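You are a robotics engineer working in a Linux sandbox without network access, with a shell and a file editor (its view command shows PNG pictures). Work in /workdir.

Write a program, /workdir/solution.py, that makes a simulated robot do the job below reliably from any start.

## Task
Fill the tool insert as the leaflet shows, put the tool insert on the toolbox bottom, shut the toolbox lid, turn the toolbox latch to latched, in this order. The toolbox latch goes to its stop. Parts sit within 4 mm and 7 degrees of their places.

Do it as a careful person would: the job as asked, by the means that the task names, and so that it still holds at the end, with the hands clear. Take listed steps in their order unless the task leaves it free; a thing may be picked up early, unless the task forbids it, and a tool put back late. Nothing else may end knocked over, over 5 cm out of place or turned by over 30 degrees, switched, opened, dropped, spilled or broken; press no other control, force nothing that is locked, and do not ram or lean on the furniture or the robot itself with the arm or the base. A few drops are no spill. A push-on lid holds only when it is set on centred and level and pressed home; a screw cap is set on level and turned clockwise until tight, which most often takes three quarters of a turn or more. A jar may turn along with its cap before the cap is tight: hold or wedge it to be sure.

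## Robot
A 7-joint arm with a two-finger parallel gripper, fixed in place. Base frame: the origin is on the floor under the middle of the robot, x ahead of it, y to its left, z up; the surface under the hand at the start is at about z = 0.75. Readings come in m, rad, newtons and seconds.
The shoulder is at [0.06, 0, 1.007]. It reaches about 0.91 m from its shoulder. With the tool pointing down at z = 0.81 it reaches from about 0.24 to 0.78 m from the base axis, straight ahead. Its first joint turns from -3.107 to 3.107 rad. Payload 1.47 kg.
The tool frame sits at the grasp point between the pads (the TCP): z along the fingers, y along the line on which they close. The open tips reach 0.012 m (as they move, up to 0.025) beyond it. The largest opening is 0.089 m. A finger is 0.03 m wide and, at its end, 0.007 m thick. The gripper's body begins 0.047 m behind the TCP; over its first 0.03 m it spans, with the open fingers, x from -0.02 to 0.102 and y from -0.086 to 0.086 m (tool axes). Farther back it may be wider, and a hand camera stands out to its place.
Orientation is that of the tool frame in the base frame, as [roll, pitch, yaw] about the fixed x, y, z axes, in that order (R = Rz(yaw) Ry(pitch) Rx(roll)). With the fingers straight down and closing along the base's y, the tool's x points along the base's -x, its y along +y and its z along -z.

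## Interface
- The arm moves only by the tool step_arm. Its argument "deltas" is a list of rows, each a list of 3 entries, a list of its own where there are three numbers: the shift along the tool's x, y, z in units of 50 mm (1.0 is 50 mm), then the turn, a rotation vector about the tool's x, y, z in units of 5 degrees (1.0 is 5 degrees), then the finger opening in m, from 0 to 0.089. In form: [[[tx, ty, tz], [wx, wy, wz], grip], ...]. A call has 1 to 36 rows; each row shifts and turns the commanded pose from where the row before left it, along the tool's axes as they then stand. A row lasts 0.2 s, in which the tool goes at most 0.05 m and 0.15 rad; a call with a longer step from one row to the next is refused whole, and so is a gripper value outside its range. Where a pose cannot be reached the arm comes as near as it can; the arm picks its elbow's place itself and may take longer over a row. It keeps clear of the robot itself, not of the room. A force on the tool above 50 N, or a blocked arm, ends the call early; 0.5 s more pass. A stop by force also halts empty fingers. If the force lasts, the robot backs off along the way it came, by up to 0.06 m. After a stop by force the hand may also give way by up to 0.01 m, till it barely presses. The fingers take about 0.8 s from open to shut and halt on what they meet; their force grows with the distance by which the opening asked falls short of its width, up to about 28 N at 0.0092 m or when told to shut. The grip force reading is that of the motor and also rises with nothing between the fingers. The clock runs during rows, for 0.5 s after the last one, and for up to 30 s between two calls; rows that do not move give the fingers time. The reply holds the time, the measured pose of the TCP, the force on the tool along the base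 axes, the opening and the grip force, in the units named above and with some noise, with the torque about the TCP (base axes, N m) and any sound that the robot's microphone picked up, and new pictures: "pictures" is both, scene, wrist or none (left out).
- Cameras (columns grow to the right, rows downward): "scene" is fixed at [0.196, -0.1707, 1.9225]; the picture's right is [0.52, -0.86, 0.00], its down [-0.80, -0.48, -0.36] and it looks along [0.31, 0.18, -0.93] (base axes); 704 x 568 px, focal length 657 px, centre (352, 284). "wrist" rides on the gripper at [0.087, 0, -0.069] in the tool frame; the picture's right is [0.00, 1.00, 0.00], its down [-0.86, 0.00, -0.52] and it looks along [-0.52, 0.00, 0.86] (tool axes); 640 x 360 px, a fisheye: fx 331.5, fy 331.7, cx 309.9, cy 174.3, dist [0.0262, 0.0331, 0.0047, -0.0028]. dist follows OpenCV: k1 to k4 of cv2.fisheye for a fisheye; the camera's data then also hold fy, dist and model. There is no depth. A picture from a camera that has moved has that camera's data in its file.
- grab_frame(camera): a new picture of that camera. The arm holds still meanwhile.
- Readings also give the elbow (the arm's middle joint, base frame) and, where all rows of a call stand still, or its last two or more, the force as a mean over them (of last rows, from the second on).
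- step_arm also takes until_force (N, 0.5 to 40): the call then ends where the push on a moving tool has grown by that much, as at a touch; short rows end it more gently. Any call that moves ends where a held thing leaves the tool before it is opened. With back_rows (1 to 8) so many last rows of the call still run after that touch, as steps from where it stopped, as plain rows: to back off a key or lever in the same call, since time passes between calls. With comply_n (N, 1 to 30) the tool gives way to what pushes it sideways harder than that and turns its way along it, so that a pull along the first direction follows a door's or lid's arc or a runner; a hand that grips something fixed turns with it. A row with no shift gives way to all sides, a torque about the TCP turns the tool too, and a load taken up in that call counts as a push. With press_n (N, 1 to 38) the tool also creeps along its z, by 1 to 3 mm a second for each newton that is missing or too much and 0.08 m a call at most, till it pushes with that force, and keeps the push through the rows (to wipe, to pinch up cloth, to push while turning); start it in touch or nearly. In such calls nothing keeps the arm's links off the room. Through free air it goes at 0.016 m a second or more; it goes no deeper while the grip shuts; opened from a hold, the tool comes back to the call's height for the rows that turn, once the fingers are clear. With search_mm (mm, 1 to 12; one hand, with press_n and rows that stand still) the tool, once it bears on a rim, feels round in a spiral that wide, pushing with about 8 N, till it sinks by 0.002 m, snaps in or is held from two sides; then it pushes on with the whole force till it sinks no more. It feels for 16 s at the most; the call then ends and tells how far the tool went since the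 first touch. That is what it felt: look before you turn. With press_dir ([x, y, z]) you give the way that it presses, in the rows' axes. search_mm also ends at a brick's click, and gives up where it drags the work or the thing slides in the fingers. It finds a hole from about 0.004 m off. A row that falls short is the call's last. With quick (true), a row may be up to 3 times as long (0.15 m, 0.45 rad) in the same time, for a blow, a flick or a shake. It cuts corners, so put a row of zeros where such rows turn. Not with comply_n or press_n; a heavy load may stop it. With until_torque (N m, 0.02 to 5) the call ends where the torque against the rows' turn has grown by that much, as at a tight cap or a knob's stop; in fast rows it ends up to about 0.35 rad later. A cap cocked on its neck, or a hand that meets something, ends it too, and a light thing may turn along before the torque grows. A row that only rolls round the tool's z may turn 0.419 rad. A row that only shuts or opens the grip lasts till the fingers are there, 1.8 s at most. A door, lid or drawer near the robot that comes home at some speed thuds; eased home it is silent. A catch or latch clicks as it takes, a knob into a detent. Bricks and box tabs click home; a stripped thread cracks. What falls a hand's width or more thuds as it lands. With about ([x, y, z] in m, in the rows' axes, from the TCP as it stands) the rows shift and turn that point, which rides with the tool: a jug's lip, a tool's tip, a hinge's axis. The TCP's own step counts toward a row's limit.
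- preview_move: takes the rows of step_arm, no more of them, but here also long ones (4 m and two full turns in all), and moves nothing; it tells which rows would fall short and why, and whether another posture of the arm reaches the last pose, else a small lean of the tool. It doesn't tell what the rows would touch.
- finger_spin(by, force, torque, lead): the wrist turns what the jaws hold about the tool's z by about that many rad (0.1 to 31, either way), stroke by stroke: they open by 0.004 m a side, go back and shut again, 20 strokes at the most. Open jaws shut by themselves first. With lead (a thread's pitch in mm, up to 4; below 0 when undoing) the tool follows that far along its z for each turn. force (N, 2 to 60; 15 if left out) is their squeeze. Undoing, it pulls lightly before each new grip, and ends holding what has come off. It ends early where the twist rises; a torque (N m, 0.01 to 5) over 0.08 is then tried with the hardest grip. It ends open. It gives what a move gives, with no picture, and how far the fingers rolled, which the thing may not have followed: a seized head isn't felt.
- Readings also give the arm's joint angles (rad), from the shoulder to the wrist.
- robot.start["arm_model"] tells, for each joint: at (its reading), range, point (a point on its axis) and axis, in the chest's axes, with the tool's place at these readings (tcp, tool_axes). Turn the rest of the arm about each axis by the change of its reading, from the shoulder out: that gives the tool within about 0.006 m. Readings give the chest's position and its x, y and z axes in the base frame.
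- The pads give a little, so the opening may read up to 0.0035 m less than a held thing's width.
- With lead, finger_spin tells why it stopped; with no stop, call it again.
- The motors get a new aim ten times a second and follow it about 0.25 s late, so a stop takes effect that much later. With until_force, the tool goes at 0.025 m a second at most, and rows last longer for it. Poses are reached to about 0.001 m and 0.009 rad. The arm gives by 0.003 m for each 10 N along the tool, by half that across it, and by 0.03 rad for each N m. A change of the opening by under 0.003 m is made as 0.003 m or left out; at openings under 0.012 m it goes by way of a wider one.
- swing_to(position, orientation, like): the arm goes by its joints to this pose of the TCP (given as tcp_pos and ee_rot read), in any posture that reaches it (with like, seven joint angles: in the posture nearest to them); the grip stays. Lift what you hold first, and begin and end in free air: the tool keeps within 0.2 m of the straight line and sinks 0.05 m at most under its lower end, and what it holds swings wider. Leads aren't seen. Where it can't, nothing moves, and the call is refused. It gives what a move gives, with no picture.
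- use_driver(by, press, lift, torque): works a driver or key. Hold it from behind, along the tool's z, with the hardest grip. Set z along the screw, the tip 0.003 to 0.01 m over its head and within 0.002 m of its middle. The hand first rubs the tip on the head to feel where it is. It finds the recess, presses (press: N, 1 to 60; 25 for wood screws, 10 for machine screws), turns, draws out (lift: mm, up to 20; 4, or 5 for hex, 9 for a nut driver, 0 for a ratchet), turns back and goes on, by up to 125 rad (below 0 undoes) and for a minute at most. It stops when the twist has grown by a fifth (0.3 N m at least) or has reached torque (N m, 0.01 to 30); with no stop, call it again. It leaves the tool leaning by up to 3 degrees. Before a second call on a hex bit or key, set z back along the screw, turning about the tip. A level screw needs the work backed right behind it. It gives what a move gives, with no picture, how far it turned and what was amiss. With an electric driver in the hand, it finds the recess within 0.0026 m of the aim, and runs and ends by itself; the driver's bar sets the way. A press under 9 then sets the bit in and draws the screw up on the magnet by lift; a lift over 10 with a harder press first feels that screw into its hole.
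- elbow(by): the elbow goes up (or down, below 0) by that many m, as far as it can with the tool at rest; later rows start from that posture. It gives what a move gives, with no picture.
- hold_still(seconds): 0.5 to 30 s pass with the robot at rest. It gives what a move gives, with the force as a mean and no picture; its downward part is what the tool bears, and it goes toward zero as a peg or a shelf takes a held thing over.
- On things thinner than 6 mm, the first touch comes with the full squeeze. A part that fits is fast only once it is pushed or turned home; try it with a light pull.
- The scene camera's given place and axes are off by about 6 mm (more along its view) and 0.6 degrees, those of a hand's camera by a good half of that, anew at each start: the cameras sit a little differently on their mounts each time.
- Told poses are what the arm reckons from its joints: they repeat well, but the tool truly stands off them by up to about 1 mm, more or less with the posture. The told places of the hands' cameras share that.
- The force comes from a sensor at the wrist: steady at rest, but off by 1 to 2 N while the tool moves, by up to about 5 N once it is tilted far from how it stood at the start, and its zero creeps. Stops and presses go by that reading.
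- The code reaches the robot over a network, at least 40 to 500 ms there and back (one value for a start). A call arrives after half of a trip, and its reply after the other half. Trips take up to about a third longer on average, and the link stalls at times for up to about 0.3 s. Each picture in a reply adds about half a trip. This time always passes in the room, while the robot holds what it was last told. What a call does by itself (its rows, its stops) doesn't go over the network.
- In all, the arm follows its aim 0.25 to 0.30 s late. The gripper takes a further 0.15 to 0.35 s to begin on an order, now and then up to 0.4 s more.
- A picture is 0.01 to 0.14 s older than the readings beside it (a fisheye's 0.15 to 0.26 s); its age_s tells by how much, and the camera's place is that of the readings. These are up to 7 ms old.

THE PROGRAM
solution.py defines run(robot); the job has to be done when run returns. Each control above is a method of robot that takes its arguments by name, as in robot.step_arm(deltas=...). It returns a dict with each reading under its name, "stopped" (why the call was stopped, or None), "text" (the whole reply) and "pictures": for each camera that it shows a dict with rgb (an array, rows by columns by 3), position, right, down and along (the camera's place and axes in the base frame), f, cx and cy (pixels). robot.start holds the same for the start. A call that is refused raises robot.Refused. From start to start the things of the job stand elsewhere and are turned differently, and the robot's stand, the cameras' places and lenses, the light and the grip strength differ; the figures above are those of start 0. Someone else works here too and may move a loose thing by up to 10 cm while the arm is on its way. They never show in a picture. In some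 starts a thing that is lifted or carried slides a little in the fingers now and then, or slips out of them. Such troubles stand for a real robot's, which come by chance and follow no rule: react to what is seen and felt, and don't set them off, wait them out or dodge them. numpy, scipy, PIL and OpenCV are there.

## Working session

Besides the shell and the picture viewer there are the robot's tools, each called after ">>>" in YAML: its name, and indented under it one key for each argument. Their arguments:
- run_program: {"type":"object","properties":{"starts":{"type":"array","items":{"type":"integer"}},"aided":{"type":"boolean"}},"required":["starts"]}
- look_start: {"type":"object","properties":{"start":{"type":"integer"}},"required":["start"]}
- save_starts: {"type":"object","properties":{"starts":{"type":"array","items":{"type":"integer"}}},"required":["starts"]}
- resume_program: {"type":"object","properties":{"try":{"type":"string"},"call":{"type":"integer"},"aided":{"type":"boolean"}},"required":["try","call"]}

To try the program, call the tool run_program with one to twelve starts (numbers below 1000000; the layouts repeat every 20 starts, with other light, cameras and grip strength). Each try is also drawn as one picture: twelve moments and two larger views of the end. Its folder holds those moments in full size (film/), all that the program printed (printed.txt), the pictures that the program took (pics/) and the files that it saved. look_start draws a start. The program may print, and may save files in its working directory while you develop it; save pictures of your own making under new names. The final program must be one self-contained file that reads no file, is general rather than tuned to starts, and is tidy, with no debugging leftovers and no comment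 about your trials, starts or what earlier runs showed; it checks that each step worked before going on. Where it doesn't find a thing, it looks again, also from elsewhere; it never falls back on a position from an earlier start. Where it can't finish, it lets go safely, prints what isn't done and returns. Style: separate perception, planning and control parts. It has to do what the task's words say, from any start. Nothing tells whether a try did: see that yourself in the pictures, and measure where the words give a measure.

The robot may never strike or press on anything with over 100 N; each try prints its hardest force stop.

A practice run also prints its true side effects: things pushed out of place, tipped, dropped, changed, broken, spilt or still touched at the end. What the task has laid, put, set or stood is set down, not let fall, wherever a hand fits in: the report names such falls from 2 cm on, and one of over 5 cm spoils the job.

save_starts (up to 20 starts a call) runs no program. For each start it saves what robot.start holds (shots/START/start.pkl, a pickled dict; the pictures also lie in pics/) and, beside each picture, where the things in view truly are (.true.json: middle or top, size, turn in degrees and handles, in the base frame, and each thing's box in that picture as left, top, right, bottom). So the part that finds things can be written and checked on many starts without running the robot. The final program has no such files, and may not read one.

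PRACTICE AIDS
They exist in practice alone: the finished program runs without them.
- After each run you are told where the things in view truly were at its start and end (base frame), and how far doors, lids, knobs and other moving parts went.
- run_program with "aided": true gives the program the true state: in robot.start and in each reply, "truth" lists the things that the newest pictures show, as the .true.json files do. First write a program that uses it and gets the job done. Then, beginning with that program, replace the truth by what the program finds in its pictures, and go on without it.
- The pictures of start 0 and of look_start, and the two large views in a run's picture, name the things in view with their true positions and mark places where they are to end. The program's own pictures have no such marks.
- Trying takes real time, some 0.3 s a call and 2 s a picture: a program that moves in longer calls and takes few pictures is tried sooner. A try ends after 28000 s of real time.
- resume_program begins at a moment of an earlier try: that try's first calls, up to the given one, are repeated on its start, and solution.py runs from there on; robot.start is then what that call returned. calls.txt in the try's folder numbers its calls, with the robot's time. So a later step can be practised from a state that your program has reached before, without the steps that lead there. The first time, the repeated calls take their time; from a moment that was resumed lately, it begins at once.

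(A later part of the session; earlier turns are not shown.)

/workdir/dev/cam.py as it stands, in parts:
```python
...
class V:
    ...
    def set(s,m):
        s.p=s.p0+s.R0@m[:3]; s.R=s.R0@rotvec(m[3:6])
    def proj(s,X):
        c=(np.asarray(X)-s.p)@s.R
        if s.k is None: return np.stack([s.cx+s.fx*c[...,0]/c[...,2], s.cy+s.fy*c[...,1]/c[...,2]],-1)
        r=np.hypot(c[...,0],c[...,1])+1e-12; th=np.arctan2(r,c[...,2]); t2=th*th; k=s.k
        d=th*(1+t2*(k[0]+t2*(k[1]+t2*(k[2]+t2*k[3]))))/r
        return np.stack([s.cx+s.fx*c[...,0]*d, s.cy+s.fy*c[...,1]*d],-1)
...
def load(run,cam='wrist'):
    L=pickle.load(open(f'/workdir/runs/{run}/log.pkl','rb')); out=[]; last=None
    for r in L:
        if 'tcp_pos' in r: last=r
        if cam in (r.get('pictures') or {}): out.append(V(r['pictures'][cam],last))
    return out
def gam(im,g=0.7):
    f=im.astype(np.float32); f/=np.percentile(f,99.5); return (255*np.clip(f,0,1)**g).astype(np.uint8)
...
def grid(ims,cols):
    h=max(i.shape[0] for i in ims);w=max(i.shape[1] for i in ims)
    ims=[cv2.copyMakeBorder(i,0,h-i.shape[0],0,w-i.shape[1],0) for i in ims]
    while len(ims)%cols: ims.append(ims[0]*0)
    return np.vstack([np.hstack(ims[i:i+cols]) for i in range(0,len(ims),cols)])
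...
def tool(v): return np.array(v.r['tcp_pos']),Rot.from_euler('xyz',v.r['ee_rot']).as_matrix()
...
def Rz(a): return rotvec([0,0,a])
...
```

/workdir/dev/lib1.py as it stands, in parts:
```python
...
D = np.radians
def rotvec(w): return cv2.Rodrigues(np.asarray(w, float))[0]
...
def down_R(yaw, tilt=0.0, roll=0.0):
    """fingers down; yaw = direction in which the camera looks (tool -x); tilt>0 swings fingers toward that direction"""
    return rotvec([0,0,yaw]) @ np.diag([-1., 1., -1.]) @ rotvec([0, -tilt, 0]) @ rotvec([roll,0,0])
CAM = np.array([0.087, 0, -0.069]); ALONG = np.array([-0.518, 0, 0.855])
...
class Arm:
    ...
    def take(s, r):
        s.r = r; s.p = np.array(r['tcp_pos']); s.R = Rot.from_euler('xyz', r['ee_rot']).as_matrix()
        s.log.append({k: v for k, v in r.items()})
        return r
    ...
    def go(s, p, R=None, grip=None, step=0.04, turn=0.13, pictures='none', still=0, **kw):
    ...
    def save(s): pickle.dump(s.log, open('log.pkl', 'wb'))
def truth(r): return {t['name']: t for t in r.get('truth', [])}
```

```bash
cd /workdir; cat dev/cam.py dev/cal1.py dev/cal2.py dev/mont.py
```

```text
import numpy as np, cv2, pickle
from scipy.spatial.transform import Rotation as Rot
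from scipy.optimize import least_squares
np.set_printoptions(precision=4,suppress=True,linewidth=160)
def rotvec(w): return cv2.Rodrigues(np.asarray(w, float))[0]
class V:
    def __init__(s,pic,r=None):
        s.pic=pic; s.rgb=pic['rgb']; s.r=r
        s.p0=np.array(pic['position']); M=np.array([pic['right'],pic['down'],pic['along']]).T
        u,_,vt=np.linalg.svd(M); s.R0=u@vt
        s.fx=pic['f']; s.fy=pic.get('fy',pic['f']); s.cx=pic['cx']; s.cy=pic['cy']; s.k=pic.get('dist')
        s.set(np.zeros(6))
        s.lin=cv2.GaussianBlur(s.rgb.astype(np.float32),(0,0),0.7)
    def set(s,m):
        s.p=s.p0+s.R0@m[:3]; s.R=s.R0@rotvec(m[3:6])
    def proj(s,X):
        c=(np.asarray(X)-s.p)@s.R
        if s.k is None: return np.stack([s.cx+s.fx*c[...,0]/c[...,2], s.cy+s.fy*c[...,1]/c[...,2]],-1)
        r=np.hypot(c[...,0],c[...,1])+1e-12; th=np.arctan2(r,c[...,2]); t2=th*th; k=s.k
        d=th*(1+t2*(k[0]+t2*(k[1]+t2*(k[2]+t2*k[3]))))/r
        return np.stack([s.cx+s.fx*c[...,0]*d, s.cy+s.fy*c[...,1]*d],-1)
    def ray(s,uv):
        uv=np.asarray(uv,float); x=(uv[...,0]-s.cx)/s.fx; y=(uv[...,1]-s.cy)/s.fy
        if s.k is None: c=np.stack([x,y,np.ones_like(x)],-1); c/=np.linalg.norm(c,axis=-1,keepdims=True); return c@s.R.T
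        d=np.hypot(x,y)+1e-12; th=d.copy(); k=s.k
        for _ in range(12):
            t2=th*th; th=d/(1+t2*(k[0]+t2*(k[1]+t2*(k[2]+t2*k[3]))))
        return np.stack([x/d*np.sin(th),y/d*np.sin(th),np.cos(th)],-1)@s.R.T
    def hit(s,uv,z):
        d=s.ray(uv); return s.p+d*((z-s.p[2])/d[...,2])[...,None]
    def ortho(s,o,ex,ey,xr,yr,res):
        xs=np.arange(xr[0],xr[1],res); ys=np.arange(yr[1],yr[0],-res)
        X=o+xs[None,:,None]*ex+ys[:,None,None]*ey
        uv=s.proj(X).astype(np.float32)
        return cv2.remap(s.rgb,uv[...,0],uv[...,1],cv2.INTER_CUBIC)
def load(run,cam='wrist'):
    L=pickle.load(open(f'/workdir/runs/{run}/log.pkl','rb')); out=[]; last=None
    for r in L:
        if 'tcp_pos' in r: last=r
        if cam in (r.get('pictures') or {}): out.append(V(r['pictures'][cam],last))
    return out
def gam(im,g=0.7):
    f=im.astype(np.float32); f/=np.percentile(f,99.5); return (255*np.clip(f,0,1)**g).astype(np.uint8)
def save(name,rgb): cv2.imwrite('/workdir/v/'+name+'.png',np.ascontiguousarray(rgb[...,::-1]))
def grid(ims,cols):
    h=max(i.shape[0] for i in ims);w=max(i.shape[1] for i in ims)
    ims=[cv2.copyMakeBorder(i,0,h-i.shape[0],0,w-i.shape[1],0) for i in ims]
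    while len(ims)%cols: ims.append(ims[0]*0)
    return np.vstack([np.hstack(ims[i:i+cols]) for i in range(0,len(ims),cols)])
def hits(v,X,T,d,reach):
    """edge search; X,T world pts/tangents; d (N,3) expected colour step along +normal (normal = tangent turned left, seen from camera) or None"""
    uv=v.proj(X); t=v.proj(X+1e-4*T)-uv; t/=np.linalg.norm(t,axis=1,keepdims=True)+1e-12; n=np.c_[t[:,1],-t[:,0]]
    s=np.arange(-reach-1,reach+1.01,0.5)
    P=0
    for a in (-1,0,1):
        q=(uv[:,None]+a*t[:,None]+s[None,:,None]*n[:,None]).astype(np.float32)
        P=P+cv2.remap(v.lin,q[...,0],q[...,1],cv2.INTER_LINEAR,borderMode=cv2.BORDER_REPLICATE)/3
    G=P[:,2:]-P[:,:-2]; s=s[1:-1]
    sc=np.linalg.norm(G,axis=2) if d is None else np.einsum('nsc,nc->ns',G,d)
    sc=sc/(P.mean(axis=(1,2))[:,None]+10)
    pk=(sc[:,1:-1]>=sc[:,2:])&(sc[:,1:-1]>sc[:,:-2])
    w=np.where(pk,sc[:,1:-1],0)*np.exp(-0.5*(s[1:-1]/(0.8*reach))**2)
    i=w.argmax(1)+1; k=np.arange(len(i)); a,b,c=sc[k,i-1],sc[k,i],sc[k,i+1]
    off=s[i]+0.5*np.clip(0.5*(a-c)/(a-2*b+c-1e-9),-1,1)
    h,wd=v.rgb.shape[:2]
    ok=(w.max(1)>0.03)&(uv[:,0]>4)&(uv[:,0]<wd-5)&(uv[:,1]>4)&(uv[:,1]<h-5)
    return uv+off[:,None]*n,n,ok,b
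def blocked(X,c,boxes,eps=0.0004):
    d=c-X; L=np.linalg.norm(d,axis=1,keepdims=True); d=d/L; d=np.where(abs(d)<1e-9,1e-9,d); out=np.zeros(len(X),bool)
    for lo,hi in boxes:
        a=(np.array(lo)+eps*0.3-X)/d; b=(np.array(hi)-eps*0.3-X)/d
        t0=np.minimum(a,b).max(1); t1=np.maximum(a,b).min(1)
        out|=(t1>np.maximum(t0,eps))
    return out
def finger_boxes(gap):
    g=gap/2
    return [((-0.019,s0,-0.06),(0.019,s1,0.027)) for s0,s1 in ((g-0.003,g+0.017),(-g-0.017,-g+0.003))]
def tool(v): return np.array(v.r['tcp_pos']),Rot.from_euler('xyz',v.r['ee_rot']).as_matrix()
def by_fingers(v,X):
    p,R=tool(v); return blocked((X-p)@R,(v.p-p)@R,finger_boxes(v.r['finger_gap']))
def Rz(a): return rotvec([0,0,a])
def ruled(im,xr,yr,res,step=0.01):
    im=im.copy()
    for x in np.arange(np.ceil(xr[0]/step),xr[1]/step):
        u=int(round((x*step-xr[0])/res)); im[::4,min(u,im.shape[1]-1)]=(255,0,0); cv2.putText(im,'%d'%round(x*step*1000),(u+2,12),0,0.4,(0,0,0),2);cv2.putText(im,'%d'%round(x*step*1000),(u+2,12),0,0.4,(255,255,0),1)
    for y in np.arange(np.ceil(yr[0]/step),yr[1]/step):
        u=int(round((yr[1]-y*step)/res)); im[min(u,im.shape[0]-1),::4]=(255,0,0); cv2.putText(im,'%d'%round(y*step*1000),(2,u-2),0,0.4,(0,0,0),2);cv2.putText(im,'%d'%round(y*step*1000),(2,u-2),0,0.4,(255,255,0),1)
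    return im
from cam import *
A=load('002_start10');B=load('003_start10')
views=B[-12:]+A[7:11]+A[15:21]
COL={'red':(.8,.1,.1),'yellow':(.9,.7,.1),'green':(.1,.55,.2),'purple':(.45,.2,.7),'pink':(.9,.4,.65)}
IDX={'red':(0,0),'yellow':(0,1),'green':(0,2),'purple':(1,1),'pink':(1,2)}
def model(g):
    xi,xo,y0,y1,y2,r,hw,zd=g
    X=[];T=[];d=[]
    a=np.linspace(0,2*np.pi,28,endpoint=False)
    for n,(i,j) in IDX.items():
        X.append(np.c_[(xi,xo)[i]+r*np.cos(a),(y0,y1,y2)[j]+r*np.sin(a),0*a+zd]);T.append(np.c_[-np.sin(a),np.cos(a),0*a])
        c=np.array(COL[n])-0.85; d.append(np.tile(c/np.linalg.norm(c),(len(a),1)))
    c=np.array([.3,.55,.78])
    for p,q,n in (((-.108,-hw),(.112,-hw),40),((.114,-hw+.002),(.114,hw-.002),20),((.112,hw),(-.108,hw),40)):
        u=np.linspace(0,1,n)[:,None];p=np.r_[p,0];q=np.r_[q,0]
        X.append(p+u*(q-p));T.append(np.tile((q-p)/np.linalg.norm(q-p),(n,1)));d.append(np.tile(c,(n,1)))
    return np.vstack(X),np.vstack(T),np.vstack(d)
boxes=[((.050,-.051,0),(.058,.051,.03)),((.044,-.018,0),(.062,.018,.062)),((-.116,-.05,0),(-.108,.05,.03))]
x=np.r_[0.577,-0.005,0.754,np.radians(-100),np.zeros(6),.072,.1005,.031,-.0015,-.034,.012,.049,0]
def world(x):
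    X,T,d=model(x[10:]);R=Rz(x[3]);return X@R.T+x[:3],T@R.T,d,X
for reach in (14,10,7,4,3,2,2):
    W,T,d,X=world(x);obs=[]
    for v in views:
        v.set(x[4:10]);h,n,ok,b=hits(v,W,T,d,reach)
        c=(v.p-x[:3])@Rz(x[3])
        ok&=~blocked(X,c,boxes)&~by_fingers(v,W)
        # plate edges facing the camera show their side: drop
        out=np.c_[model(x[10:])[1][:,1],-model(x[10:])[1][:,0]]
        ok[140:]&=(np.einsum('nc,nc->n',out,(c-X)[:,:2])<0.01)[140:]
        obs.append((h,n,ok))
    def f(x):
        W=world(x)[0];r=[]
        for v,(h,n,ok) in zip(views,obs):
            v.set(x[4:10]);r.append(((v.proj(W[ok])-h[ok])*n[ok]).sum(1))
        return np.concatenate(r+[x[4:7]/0.01,x[7:10]/0.02,[x[17]/0.002]])
    s=least_squares(f,x,loss='cauchy',f_scale=max(0.4,reach/5),x_scale='jac');x=s.x
    print(reach,len(s.fun),np.median(abs(s.fun)),x[:3],np.degrees(x[3]),x[4:7]*1000,np.degrees(x[7:10]),x[10:]*1000)
np.save('cal10.npy',x)
k=0
for v,(h,n,ok) in zip(views,obs):
    v.set(x[4:10]);W=world(x)[0];r=((v.proj(W[ok])-h[ok])*n[ok]).sum(1)
    J=np.stack([((v.proj(W[ok]+1e-3*e)-v.proj(W[ok]))*n[ok]).sum(1) for e in np.eye(3)[:2]],1)
    g=abs(r)<1.5
    print(ok.sum(),round(np.median(abs(r)),2),np.linalg.lstsq(J[g],-r[g],rcond=None)[0].round(2),end=' | ')
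from cam import *
A=load('004_start9')[1:]
def seg(p,q,n):
    p=np.array(p,float);q=np.array(q,float);u=np.linspace(0,1,n)[:,None]
    return p+u*(q-p),np.tile((q-p)/np.linalg.norm(q-p),(n,1))
# rim front, rim sides, foot front, foot sides, lid top edge, lid sides
def model(g):
    rf,rw,ff,fw,lx,lz,lw,zr=g
    S=[seg((rf,.12,zr),(rf,.035,zr),14),seg((rf,-.035,zr),(rf,-.12,zr),14),seg((-.04,-rw,zr),(.04,-rw,zr),14),seg((.04,rw,zr),(-.04,rw,zr),14),
       seg((ff,.11,.75),(ff,.035,.75),14),seg((ff,-.035,.75),(ff,-.11,.75),14),seg((-.035,-fw,.75),(.045,-fw,.75),14),seg((.045,fw,.75),(-.035,fw,.75),14),
       seg((lx,-.12,lz),(lx,-.035,lz),14),seg((lx,.035,lz),(lx,.12,lz),14),seg((lx-.04,-lw,lz-.069),(lx-.008,-lw,lz-.014),14),seg((lx-.008,lw,lz-.014),(lx-.04,lw,lz-.069),14)]
    return np.vstack([s[0] for s in S]),np.vstack([s[1] for s in S])
x=np.r_[0.633,0.23,0,np.radians(-28),np.zeros(6),-.062,.1385,-.05,.125,.155,.968,.1385,.845]
def world(x):
    X,T=model(x[10:]);R=Rz(x[3]);return X@R.T+[x[0],x[1],0],T@R.T,X
use=np.zeros((12,12),bool)
for i,s in enumerate([[0,1,2,3],[4,5,8,9,10,11],[8,9,10,11],[8,9,10,11],[8,9,11],[4,5],[4,5,7],[0,1],[0,1],[0,1,6,11],[0,1,6,11],[0,1,8,9,11]]): use[i,s]=1
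for reach in (12,9,6,4,3,2):
    W,T,X=world(x);obs=[]
    for v,u in zip(A,use):
        v.set(x[4:10]);h,n,ok,b=hits(v,W,T,None,reach);ok&=~by_fingers(v,W)&np.repeat(u,14)&(b>0.15);obs.append((h,n,ok))
    def f(x):
        W=world(x)[0];r=[]
        for v,(h,n,ok) in zip(A,obs):
            v.set(x[4:10]);r.append(((v.proj(W[ok])-h[ok])*n[ok]).sum(1))
        return np.concatenate(r+[x[4:7]/0.005,x[7:10]/0.01,[(x[0]-.633)*3000,(x[1]-.23)*300,x[2],(x[17]-.845)*1000]])
    s=least_squares(f,x,loss='cauchy',f_scale=max(0.5,reach/5),x_scale='jac');x=s.x
    print(reach,len(s.fun),np.median(abs(s.fun)).round(2),x[:2],np.degrees(x[3]).round(2),x[4:7]*1000,np.degrees(x[7:10]),x[10:]*1000)
np.save('cal9.npy',x)
for v in A: v.set(x[4:10])
R=Rz(x[3]);o=np.r_[x[:2],0]
for i,v in enumerate(A): print(i,((v.p-o)@R*1000).round(),end='; ')
xr=(-0.1,0.14);yr=(-0.15,0.15);res=0.0004
save('a',grid([ruled(gam(A[i].ortho(o+[0,0,z],R[:,0],R[:,1],xr,yr,res),0.45),xr,yr,res,0.02) for i,z in ((0,.845),(0,.754),(0,.884))],3))
import sys,cv2,numpy as np,glob
# mont.py out cols scale files...
out,cols,sc=sys.argv[1],int(sys.argv[2]),float(sys.argv[3])
ims=[]
for f in sys.argv[4:]:
    im=cv2.imread(f)
    im=cv2.resize(im,None,fx=sc,fy=sc,interpolation=cv2.INTER_CUBIC if sc>1 else cv2.INTER_AREA)
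    cv2.putText(im,f.split('/')[-1][:-4],(4,14),0,0.5,(0,255,255),1)
    ims.append(im)
h=max(i.shape[0] for i in ims);w=max(i.shape[1] for i in ims)
ims=[cv2.copyMakeBorder(i,0,h-i.shape[0],0,w-i.shape[1],0) for i in ims]
while len(ims)%cols: ims.append(ims[0]*0)
cv2.imwrite(out,np.vstack([np.hstack(ims[i:i+cols]) for i in range(0,len(ims),cols)]))
```

View /workdir/start0/pics/000_scene.png

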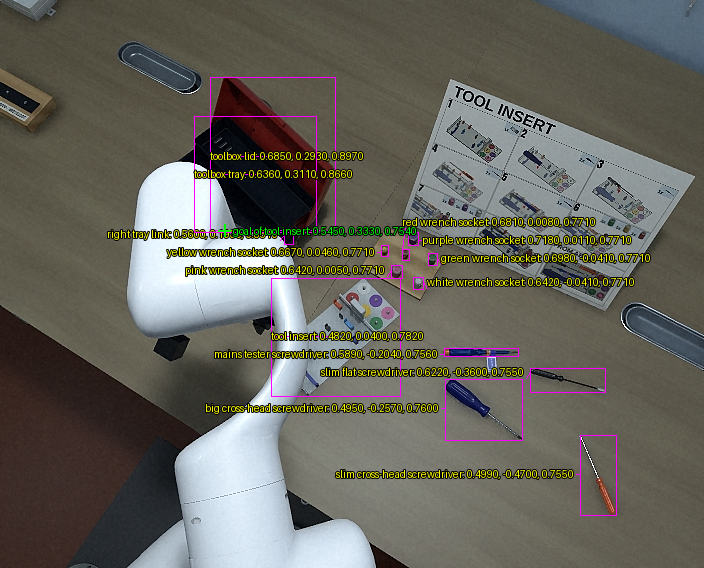

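View /workdir/start0/pics/000_wrist.png

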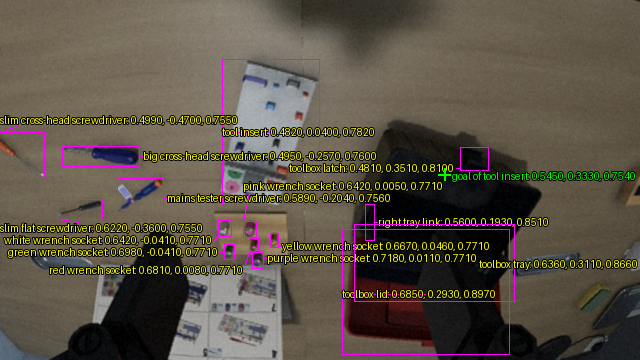

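```bash
cd /workdir; cat runs/008_start9/calls.txt; cat runs/008_start9/printed.txt; ls runs/008_start9 runs/008_start9/pics; ls shots/0 shots/0/pics; cat shots/0/pics/*scene.true.json | head -c 6000
```

```text
1 5.2 s swing_to
2 7.4 s step_arm
3 9.7 s step_arm
4 12.1 s step_arm
5 14.5 s step_arm
6 17.0 s step_arm
7 19.6 s step_arm
8 22.1 s step_arm
9 24.7 s step_arm
10 27.2 s step_arm
11 29.8 s step_arm
12 32.3 s step_arm
13 34.9 s step_arm
14 35.9 s step_arm
15 37.1 s step_arm
16 38.7 s step_arm
17 41.1 s step_arm
18 44.4 s step_arm
19 47.8 s step_arm
20 51.3 s step_arm
21 52.6 s step_arm
105 0.0341 [ 1.9 -1.6 -1.3] [0.8 0.2 0.6] 105.3 [0.708, 0.189, 0.845] 160.0 [] 
90 0.0341 [ 2.  -1.3  0.4] [ 0.1 -0.2  0.8] 90.3 [0.708, 0.189, 0.845] 160.0 [] 
75 0.0341 [ 1.3 -2.6  1.2] [0.3 0.  1.4] 75.7 [0.708, 0.189, 0.845] 160.0 [] 
60 0.0341 [ 1.3 -2.   0.4] [-0.3  0.3  0.2] 58.9 [0.709, 0.188, 0.845] 160.0 [] 
45 0.0341 [ 1.  -2.1 -1.5] [ 0.   0.4 -0.6] 44.5 [0.71, 0.186, 0.845] 160.0 [] 
30 0.0341 [ 1.2 -2.4 -2.4] [ 0.1  0.4 -0.5] 29.8 [0.711, 0.186, 0.845] 160.0 [] 
15 0.0341 [ 1.3 -1.8 -2.3] [ 0.5  0.9 -0.8] 14.9 [0.711, 0.186, 0.845] 160.0 [] 
0 0.0341 [ 1.7 -1.9 -2.5] [ 0.5  0.6 -1.2] 0.0 [0.711, 0.185, 0.845] 160.0 ['heard: thud'] 
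130 0.0352 [ 1.7 -1.5  4.5] [ 0.6 -0.3  1.4] -0.0 [0.711, 0.185, 0.845] 130.9 [] 
100 0.0348 [ 0.4 -1.5  3.7] [ 0.4 -0.4  1. ] -0.0 [0.71, 0.187, 0.845] 104.4 [] 
{'name': 'toolbox latch', 'centre': [0.563, 0.266, 0.819], 'handles': [[0.556, 0.27, 0.814]], 'moves': 'turns', 'axis': [-0.47, -0.88, 0.0], 'pivot': [0.577, 0.258, 0.828], 'now': 104.5, 'shut_open': [0.0, 160.0]}
104.5
runs/008_start9:
calls.txt
film
film.png
log.pkl
p.txt
pics
printed.txt
solution.py

runs/008_start9/pics:
000_scene.json
000_scene.png
000_wrist.json
000_wrist.png
007_scene.json
007_scene.png
008_scene.json
008_scene.png
009_scene.json
009_scene.png
010_scene.json
010_scene.png
011_scene.json
011_scene.png
012_scene.json
012_scene.png
013_scene.json
013_scene.png
014_scene.json
014_scene.png
018_wrist.json
018_wrist.png
020_wrist.json
020_wrist.png
021_scene.json
021_scene.png
022_scene.json
022_scene.png
023_scene.json
023_scene.png
023_wrist.json
023_wrist.png
024_scene.json
024_scene.png
024_wrist.json
024_wrist.png
shots/0:
pics
start.pkl

shots/0/pics:
000_scene.json
000_scene.png
000_scene.true.json
000_wrist.json
000_wrist.png
000_wrist.true.json
{"time_s": 0.0, "things": [{"name": "tool insert", "centre": [0.482, 0.04, 0.782], "size": [0.228, 0.101, 0.064], "yaw": -17.0, "tilt": 0, "foot_top_z": [0.75, 0.814], "handles": [[0.533, 0.025, 0.805]], "box": [271, 278, 400, 396]}, {"name": "big cross-head screwdriver", "centre": [0.495, -0.257, 0.76], "size": [0.159, 0.028, 0.024], "yaw": -97.0, "tilt": 3, "foot_top_z": [0.744, 0.776], "box": [445, 379, 522, 440]}, {"name": "mains tester screwdriver", "centre": [0.589, -0.204, 0.756], "size": [0.137, 0.015, 0.013], "yaw": -58.0, "tilt": 2, "foot_top_z": [0.746, 0.765], "box": [444, 348, 518, 356]}, {"name": "slim flat screwdriver", "centre":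 [0.622, -0.36, 0.755], "size": [0.135, 0.012, 0.01], "yaw": -75.0, "tilt": 0, "foot_top_z": [0.75, 0.76], "box": [530, 368, 605, 392]}, {"name": "slim cross-head screwdriver", "centre": [0.499, -0.47, 0.755], "size": [0.136, 0.012, 0.01], "yaw": 47.0, "tilt": 3, "foot_top_z": [0.746, 0.763], "box": [580, 435, 616, 515]}, {"name": "red wrench socket", "centre": [0.681, 0.008, 0.771], "size": [0.012, 0.012, 0.025], "yaw": 12.0, "tilt": 0, "foot_top_z": [0.759, 0.784], "box": [402, 249, 409, 260]}, {"name": "yellow wrench socket", "centre": [0.667, 0.046, 0.771], "size": [0.013, 0.013, 0.025], "yaw": 28.0, "tilt": 0, "foot_top_z": [0.759, 0.784], "box": [381, 245, 388, 256]}, {"name": "green wrench socket", "centre": [0.698, -0.041, 0.771], "size": [0.015, 0.015, 0.025], "yaw": -90.0, "tilt": 0, "foot_top_z": [0.759, 0.784], "box": [428, 253, 437, 265]}, {"name": "white wrench socket", "centre": [0.642, -0.041, 0.771], "size": [0.016, 0.016, 0.025], "yaw": -90.0, "tilt": 0, "foot_top_z": [0.759, 0.784], "box": [413, 277, 423, 289]}, {"name": "purple wrench socket", "centre": [0.718, 0.011, 0.771], "size": [0.017, 0.017, 0.025], "yaw": 109.0, "tilt": 0, "foot_top_z": [0.759, 0.784], "box": [408, 232, 418, 245]}, {"name": "pink wrench socket", "centre": [0.642, 0.005, 0.771], "size": [0.018, 0.018, 0.025], "yaw": -90.0, "tilt": 0, "foot_top_z": [0.759, 0.784], "box": [391, 265, 402, 278]}, {"name": "toolbox bottom", "top": [0.545, 0.333, 0.754], "size": [0.232, 0.092], "yaw": -106.0}, {"name": "toolbox lid", "centre": [0.685, 0.293, 0.897], "handles": [[0.704, 0.288, 0.974]], "moves": "turns", "axis": [0.27, 0.96, 0.0], "pivot": [0.627, 0.309, 0.845], "now": 120.0, "shut_open": [0.0, 120.0], "box": [210, 77, 335, 230]}, {"name": "toolbox latch", "centre": [0.481, 0.351, 0.81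], "handles": [[0.481, 0.351, 0.801]], "moves": "turns", "axis": [-0.27, -0.96, 0.0], "pivot": [0.482, 0.35, 0.828], "now": 160.0, "shut_open": [0.0, 160.0]}, {"name": "right tray link", "centre": [0.56, 0.193, 0.851], "moves": "turns", "axis": [0.27, 0.96, 0.0], "pivot": [0.546, 0.197, 0.833], "now": 120.0, "shut_open": [0.0, 120.0], "box": [284, 229, 293, 244]}, {"name": "toolbox tray", "centre": [0.636, 0.311, 0.866], "moves": "turns", "axis": [-0.27, -0.96, 0.0], "pivot": [0.656, 0.301, 0.881], "now": 120.0, "shut_open": [0.0, 120.0], "box": [194, 116, 316, 232]}]}
```

```bash
cd /workdir; cat > dev/e5.py <<'EOF'
def run(robot):
    a = Arm(robot)
    yaw = D(-28.16); B = rotvec([0,0,yaw])
    r = a.take(robot.step_arm(deltas=[[[0,0,0],[0,0,0],0.05]], pictures='scene')); T = truth(r)
    piv = np.array(T['toolbox latch']['pivot']); print(piv)
    R = down_R(yaw+np.pi, -D(70))
    def at(x,z): return piv + B @ [x/1000,0,z/1000] - R @ [0.0155,0,0.025]
    def rep(tag):
        r=a.r; T=truth(r)
        print(tag, (B.T@a.r['wrist_force']).round(1), T['toolbox lid']['now'], T['toolbox lid']['pivot'], T.get('toolbox latch',{}).get('now'), [l for l in a.r['text'].split('\n') if 'heard' in l or 'reach' in l], r['stopped'] or '')
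    try:
        a.go(at(-45,20), R, grip=0.0, still=3)
        a.go(at(-45,-39), R); a.go(at(-2,-39), R, step=0.01, still=2, pictures='both'); rep('under')
        last=(-2,-39)
        for w in ((-3,-34),(-5,-30),(-8,-25),(-14,-15),(-20,-5),(-21,5),(-17,14),(-13,18),(-11,20),(-9,21),(-7.5,21.5),(-6,22),(-4.5,22),(-3,22)):
            rows=a.rows(at(*w),R,p0=at(*last),R0=R,step=0.003); last=w
            a.take(robot.step_arm(deltas=rows+[[[0,0,0],[0,0,0],0.0]]*2, pictures='both' if w[1] in(-25,5,22) else 'scene')); rep(w)
        a.go(at(-40,25), R, still=2, pictures='both'); rep('off')
    finally:
        a.save()
EOF
cat dev/lib1.py dev/e5.py > solution.py
```

```text
(no output)
```

>>> resume_program:
  try: "008_start9"
  call: 14
  aided: true

```text
start 9: the program ran to its end; ended at 70 s after 19 calls; force stops 0; side effects: none; picture: runs/009_start9/film.png
truly, at the start (base frame, m): tool insert middle [0.578, -0.098, 0.782], turned -83.0 degrees; big cross-head screwdriver middle [0.538, -0.32, 0.76], turned -72.0 degrees; mains tester screwdriver middle [0.627, -0.326, 0.756], turned -76.0 degrees; slim flat screwdriver middle [0.588, -0.49, 0.755], turned 89.0 degrees; slim cross-head screwdriver middle [0.538, -0.539, 0.755], turned 71.0 degrees; red wrench socket middle [0.749, -0.086, 0.771], turned -116.0 degrees; yellow wrench socket middle [0.692, -0.049, 0.771], turned -90.0 degrees; green wrench socket middle [0.748, -0.141, 0.771], turned -90.0 degrees; white wrench socket middle [0.692, -0.141, 0.771], turned -90.0 degrees; purple wrench socket middle [0.748, -0.049, 0.771], turned -90.0 degrees; pink wrench socket middle [0.692, -0.095, 0.771], turned -90.0 degrees; toolbox bottom top [0.633, 0.23, 0.754], turned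 -118.0 degrees; toolbox lid middle [0.761, 0.161, 0.897], turned to 120.0 degrees (shut 0.0, open 120.0); toolbox latch middle [0.574, 0.261, 0.81], turned to 160.0 degrees (shut 0.0, open 160.0); right tray link middle [0.617, 0.09, 0.851], turned to 120.0 degrees (shut 0.0, open 120.0)
truly, at the end (base frame, m): tool insert middle [0.578, -0.098, 0.782], turned -83.0 degrees; big cross-head screwdriver middle [0.538, -0.32, 0.76], turned -72.0 degrees; mains tester screwdriver middle [0.627, -0.326, 0.756], turned -76.0 degrees; slim flat screwdriver middle [0.588, -0.49, 0.755], turned 89.0 degrees; slim cross-head screwdriver middle [0.538, -0.539, 0.755], turned 71.0 degrees; red wrench socket middle [0.749, -0.086, 0.771], turned -116.0 degrees; yellow wrench socket middle [0.692, -0.049, 0.771], turned -90.0 degrees; green wrench socket middle [0.748, -0.141, 0.771], turned -90.0 degrees; white wrench socket middle [0.692, -0.141, 0.771], turned -90.0 degrees; purple wrench socket middle [0.748, -0.049, 0.771], turned -90.0 degrees; pink wrench socket middle [0.692, -0.095, 0.771], turned -90.0 degrees; toolbox lid middle [0.655, 0.217, 0.871], turned to -0.0 degrees (shut 0.0, open 120.0); toolbox latch middle [0.577, 0.261, 0.816], turned to 117.1 degrees (shut 0.0, open 160.0); toolbox middle [0.652, 0.219, 0.797], turned -119.0 degrees; toolbox handle middle [0.68, 0.203, 0.88], turned to -0.0 degrees (shut 0.0, open 90.0); socket board middle [0.72, -0.095, 0.754], turned -90.0 degrees
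truly, parts that move: toolbox lid turns from 0 (shut) to 120 (open) degrees: 120 at the start, 0 to 120 on the way, -0 at the end; toolbox latch turns from 0 (shut) to 160 (open) degrees: 160 at the start, 117.1 to 160 on the way, 117.1 at the end; right tray link turns from 0 (shut) to 120 (open) degrees: 120 at the start, 44.5 to 120 on the way, 44.5 at the end; toolbox tray turns from 0 (shut) to 120 (open) degrees: 120 at the start, 0 to 120 on the way, -0 at the end; toolbox handle turns from 0 (shut) to 90 (open) degrees: -0 at the start, -0 to -0 on the way, -0 at the end
[0.579 0.259 0.828]
under [ 1.5 -1.7 -1.8] -0.0 [0.711, 0.185, 0.845] 160.0 [] 
(-3, -34) [ 1.7 -1.8 -1.8] -0.0 [0.711, 0.185, 0.845] 160.0 [] 
(-5, -30) [ 1.6 -1.5 -1.9] -0.0 [0.711, 0.185, 0.845] 160.0 [] 
(-8, -25) [ 0.9 -2.  -2.2] -0.0 [0.712, 0.185, 0.845] 153.3 [] 
(-14, -15) [ 1.6 -2.  -2. ] -0.0 [0.72, 0.181, 0.845] 117.1 [] 
(-20, -5) [ 1.7 -1.8 -1.8] -0.0 [0.72, 0.181, 0.845] 117.1 [] 
(-21, 5) [ 1.5 -1.9 -1.8] -0.0 [0.72, 0.181, 0.845] 117.1 [] 
(-17, 14) [ 1.6 -2.  -2. ] -0.0 [0.72, 0.181, 0.845] 117.1 [] 
(-13, 18) [ 1.4 -1.8 -1.9] -0.0 [0.72, 0.181, 0.845] 117.1 [] 
(-11, 20) [ 1.4 -1.8 -2.1] -0.0 [0.72, 0.181, 0.845] 117.1 [] 
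(-9, 21) [ 1.5 -1.9 -1.8] -0.0 [0.72, 0.181, 0.845] 117.1 [] 
(-7.5, 21.5) [ 1.5 -1.7 -1.8] -0.0 [0.72, 0.181, 0.845] 117.1 [] 
(-6, 22) [ 1.5 -1.9 -1.9] -0.0 [0.72, 0.181, 0.845] 117.1 [] 
(-4.5, 22) [ 1.3 -1.8 -1.9] -0.0 [0.72, 0.181, 0.845] 117.1 [] 
(-3, 22) [ 1.3 -1.7 -1.9] -0.0 [0.72, 0.181, 0.845] 117.1 [] 
off [ 1.6 -1.7 -1.9] -0.0 [0.72, 0.181, 0.845] 117.1 []
```

```bash
cd /workdir; ls runs/009_start9/pics | grep wrist.png; python dev/mont.py v/a.png 2 1.3 $(ls runs/009_start9/pics/*wrist.png | head -5 | tail -4); cat runs/009_start9/p.txt
```

```text
025_wrist.png
028_wrist.png
031_wrist.png
037_wrist.png
038_wrist.png
039_wrist.png
040_wrist.png
go [0.5139 0.2938 0.842 ] e [ 0.5 -0.3  0.3] [-0.13 -0.1   0.23] F [0.5, -2.2, -1.8] gap 0.0 22.5 t 38.9 q [ 0.98  0.51 -0.03  2.08 -1.47  1.2   2.55] 
go [0.5139 0.2938 0.783 ] e [-0.   1.   0.2] [ 0.17 -0.1  -0.05] F [0.4, -2.2, -1.8] gap 0.0 22.9 t 40.1 q [ 0.99  0.66 -0.03  2.03 -1.51  1.19  2.66] 
go [0.5519 0.2735 0.783 ] e [-0.5 -1.  -0.9] [ 0.21 -0.21 -0.09] F [0.5, -2.2, -1.8] gap 0.0 22.9 t 42.3 q [ 0.93  0.68 -0.07  2.   -1.58  1.12  2.65] 
go [0.5183 0.2915 0.847 ] e [-0.1  0.3  0.2] [-0.3   0.3   0.22] F [0.6, -2.3, -1.9] gap 0.0 23.0 t 69.5 q [ 0.98  0.5  -0.03  2.08 -1.48  1.21  2.55] 
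```

View /workdir/v/a.png

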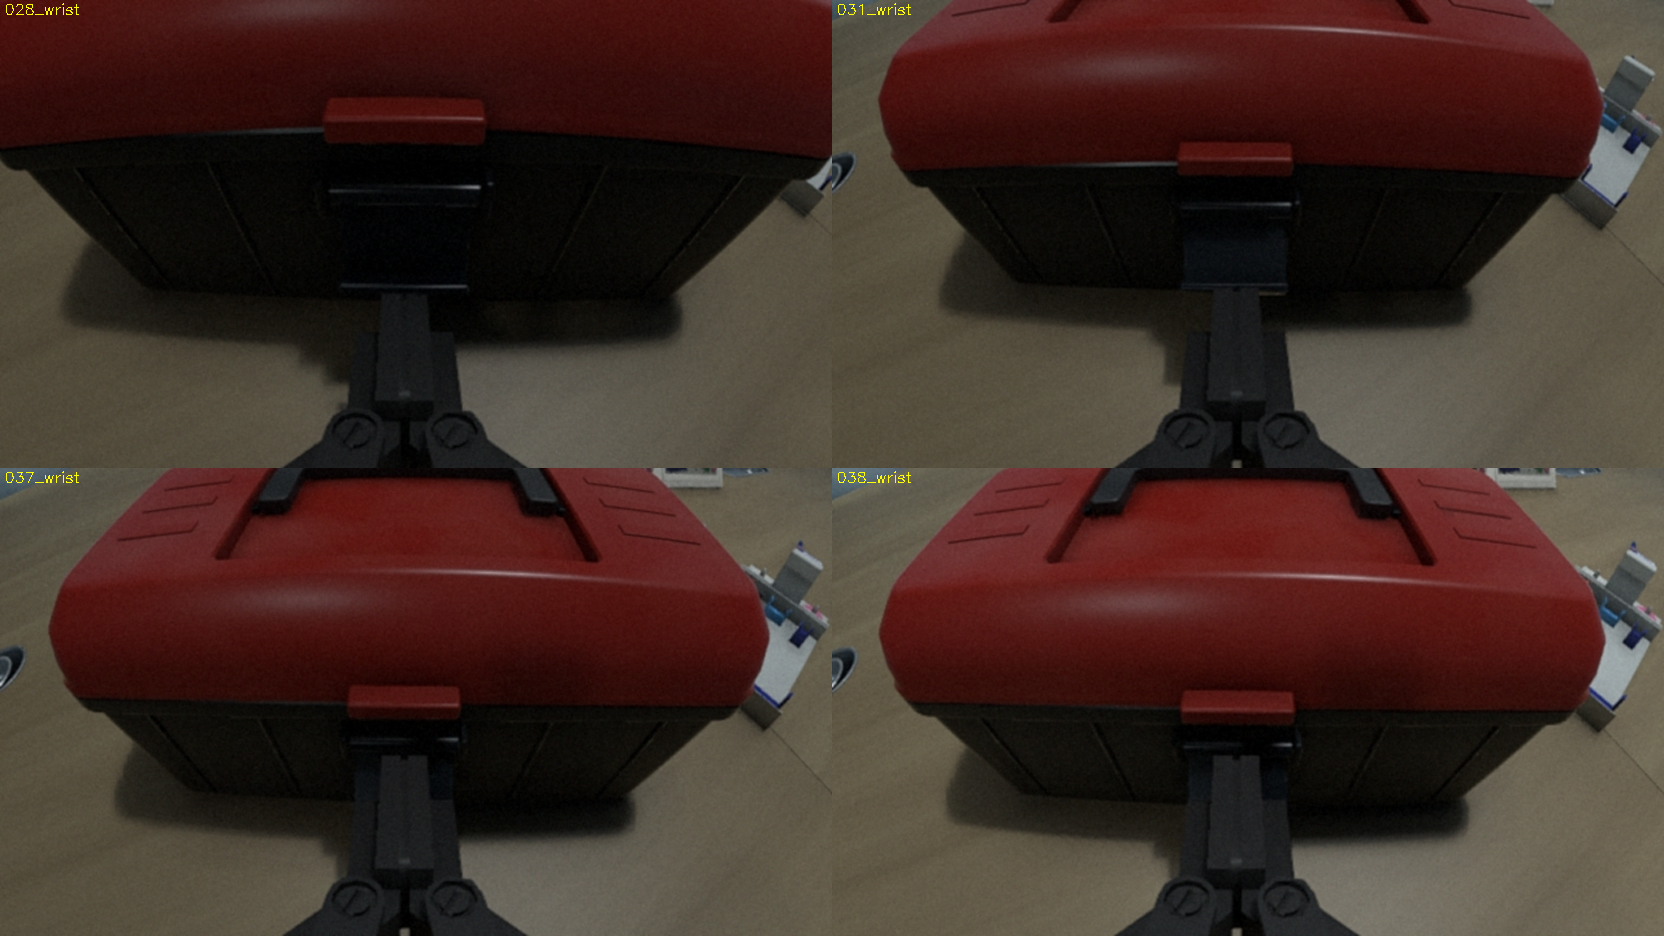

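View /workdir/runs/009_start9/film.png

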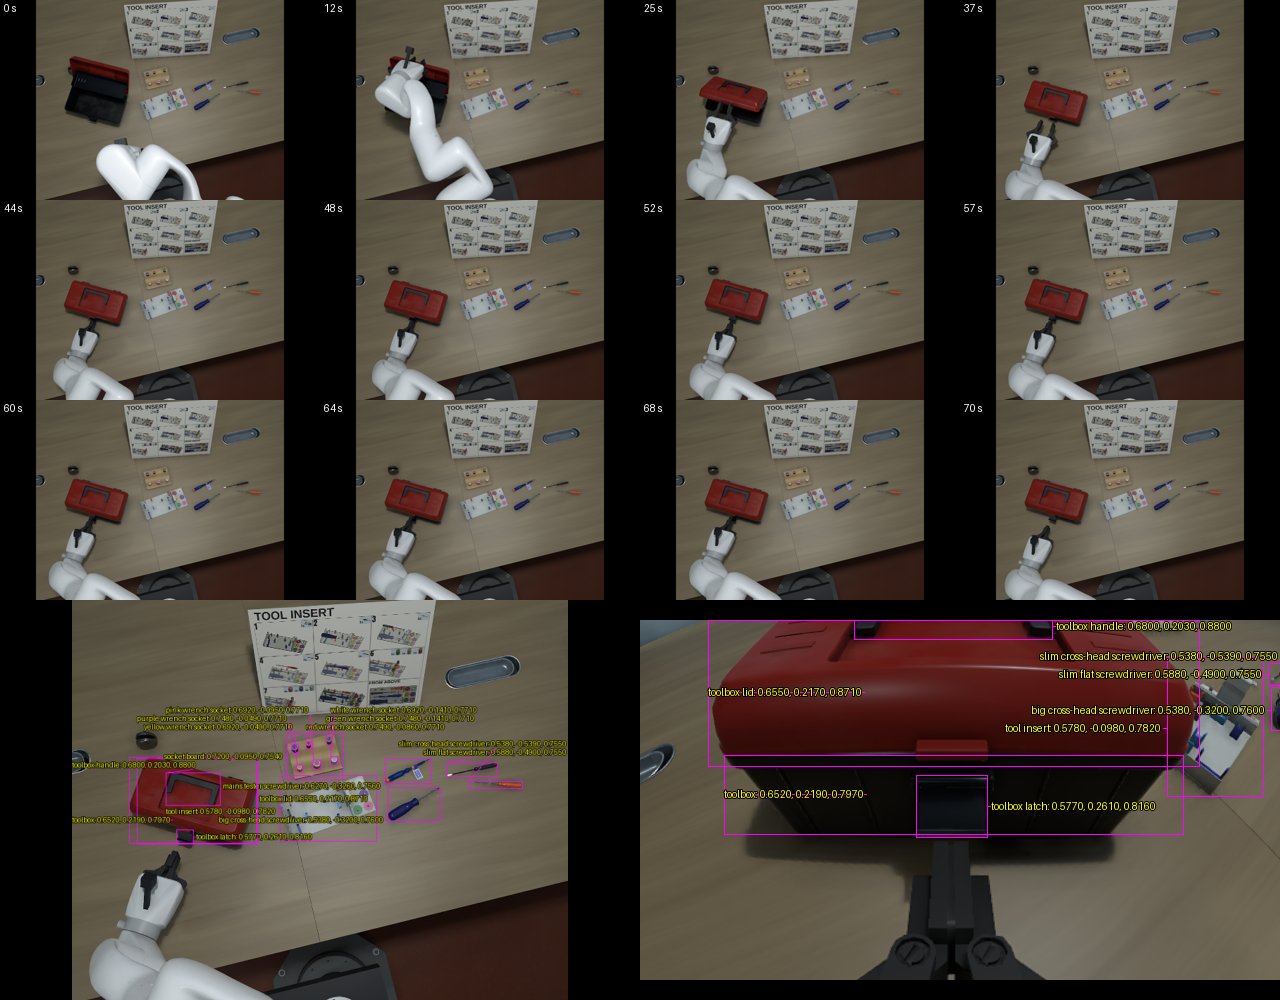

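```bash
cd /workdir/dev; cat > t1.py <<'EOF'
from cam import *
A=load('009_start9'); x=np.load('cal9.npy'); print(x[4:10])
ims=[]
yaw=np.radians(-28.16);B=Rz(yaw);piv=np.array([0.579,0.259,0.828])
for v in A[:3]:
    v.set(x[4:10]); p,R=tool(v); print((p-piv)@B*1000, v.r['finger_gap'])
    im=cv2.resize(gam(v.rgb,0.45),None,fx=4,fy=4,interpolation=cv2.INTER_CUBIC)
    for z in (25,20,15,10,0):
        for y in (-7,7):
            u=(v.proj(p+R@np.array([15.5,y,z])/1000)+0.5)*4; cv2.circle(im,tuple(int(a) for a in u),3,(0,255,0),-1)
    for q in ((0,0),(-12.5,-28),(-1,-31),(-12.5,-31)):
        for y in (-17.5,17.5):
            u=(v.proj(piv+B@np.array([q[0],y,q[1]])/1000)+0.5)*4; cv2.circle(im,tuple(int(a) for a in u),3,(255,255,0),-1)
    ims.append(im[300:1440,950:1550])
save('a',grid(ims,3))
EOF
python t1.py
```

```text
[-0.0023 -0.0038  0.0013  0.0006  0.0047  0.0044]
[-30.7042  -1.1234 -45.9   ] 0.0
[-37.1987  -0.8568 -31.6   ] 0.0
[-50.8335  -1.2365  -1.7   ] 0.0
```

View /workdir/v/a.png

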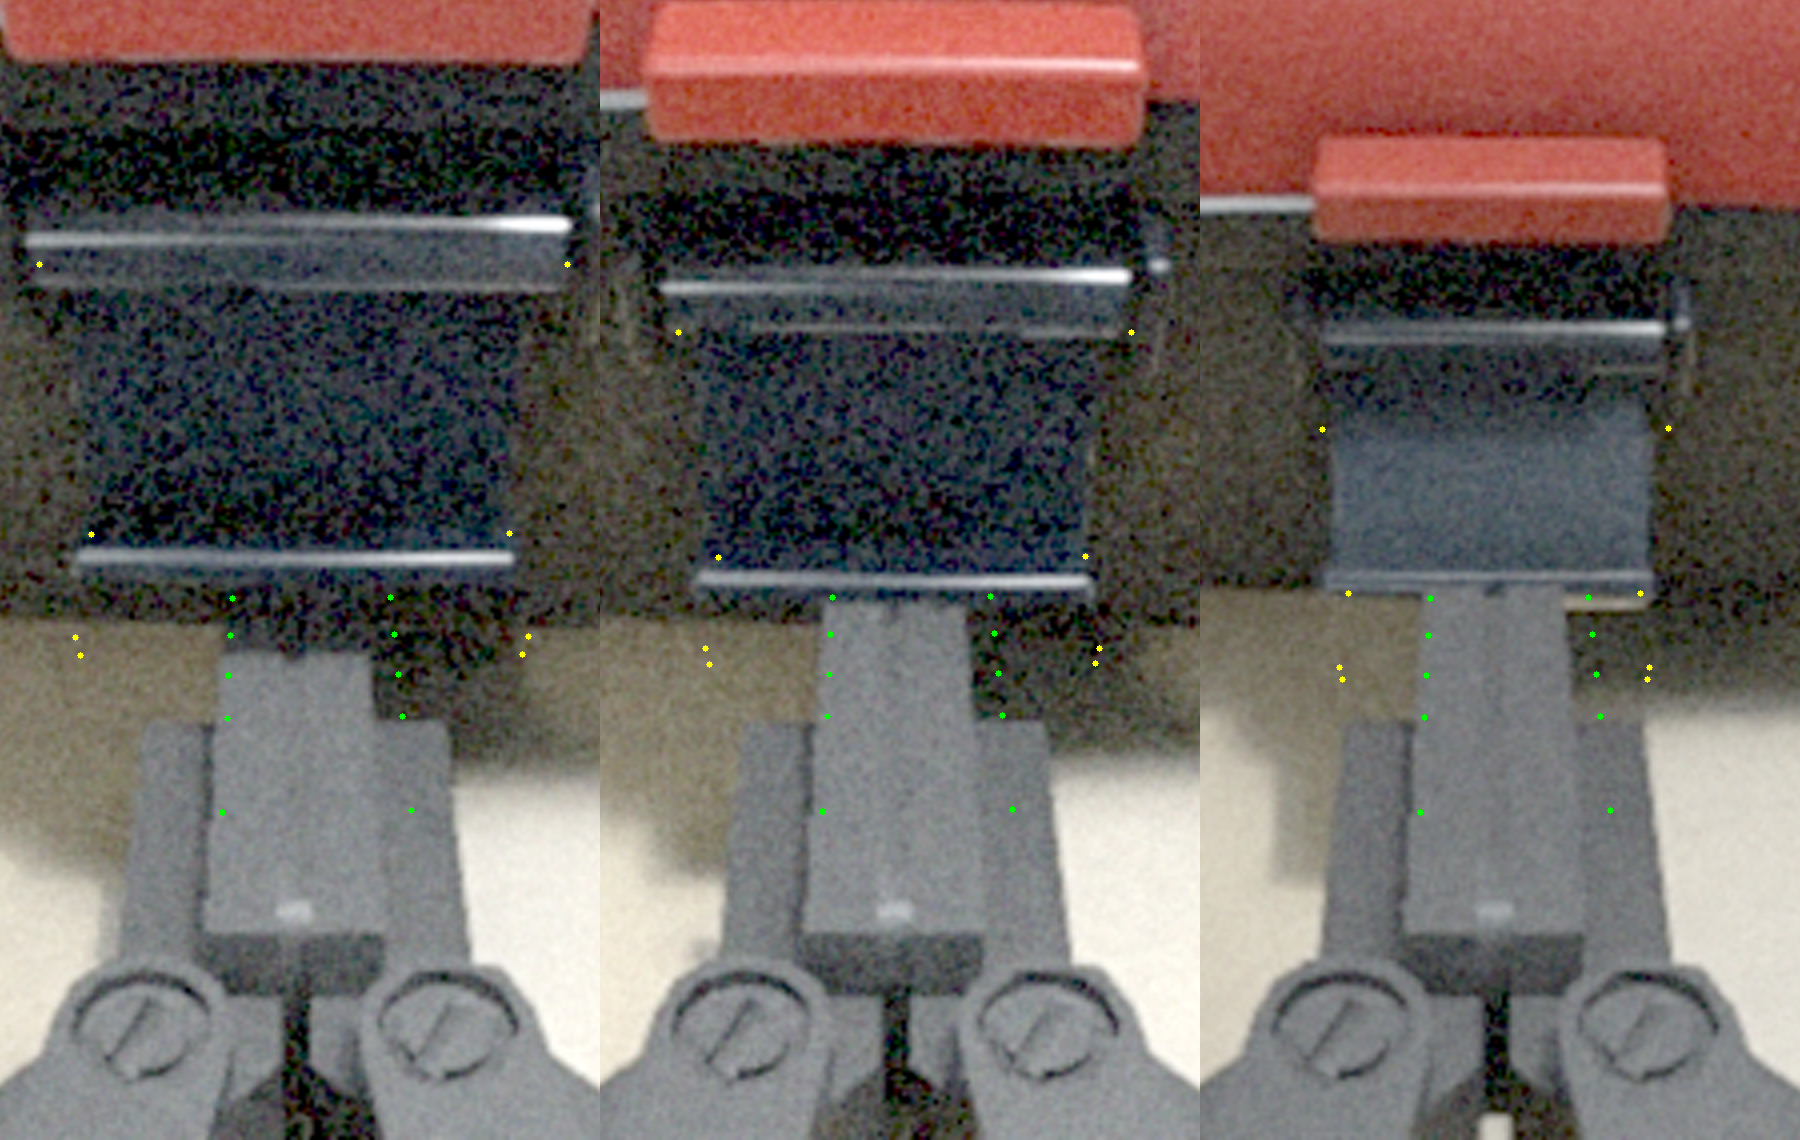

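```bash
cd /workdir; cat > dev/e5.py <<'EOF'
def run(robot):
    a = Arm(robot)
    yaw = D(-28.16); B = rotvec([0,0,yaw])
    r = a.take(robot.step_arm(deltas=[[[0,0,0],[0,0,0],0.05]], pictures='scene')); T = truth(r)
    piv = np.array([0.577,0.258,0.828])
    R = down_R(yaw+np.pi, -D(70))
    def at(x,z): return piv + B @ [x/1000,0,z/1000] - R @ [0.0155,0,0.025]
    def rep(tag):
        r=a.r; T=truth(r)
        print(tag, (B.T@a.r['wrist_force']).round(1), T['toolbox lid']['now'], T['toolbox lid']['pivot'], T.get('toolbox latch',{}).get('now'), [l for l in a.r['text'].split('\n') if 'heard' in l or 'reach' in l], r['stopped'] or '')
    def side():
        a.go(a.p + B@[-0.04,0,0.03])
        Rs = down_R(yaw+np.pi/2+D(10), -D(35))
        p = piv + B@[-0.02,0,0] - Rs@(ALONG*0.16) - Rs@CAM + B@[-0.02,0,0]
        a.go(p, Rs, still=2, pictures='wrist', grip=0.089)
    try:
        a.go(a.p + B@[-0.04,0,0.01])
        a.go(at(-55,-10), R, grip=0.0, still=3)
        a.go(at(-55,-29), R); a.go(at(-12,-29), R, step=0.01, still=2, pictures='both'); rep('under')
        last=(-12,-29)
        for w in ((-13,-22),(-14,-15),(-17,-5),(-18,4),(-15,12),(-12,16),(-10,18),(-8,19.5),(-6,20.5),(-4.5,21),(-3,21),(-1.5,21),(0,21)):
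            rows=a.rows(at(*w),R,p0=at(*last),R0=R,step=0.003); last=w
            a.take(robot.step_arm(deltas=rows+[[[0,0,0],[0,0,0],0.0]]*2, pictures='both' if w[1] in(-15,4,16,21) else 'scene')); rep(w)
        a.go(at(-40,25), R, still=2, pictures='both'); rep('off')
    finally:
        a.save()
EOF
cat dev/lib1.py dev/e5.py > solution.py
```

```text
(no output)
```

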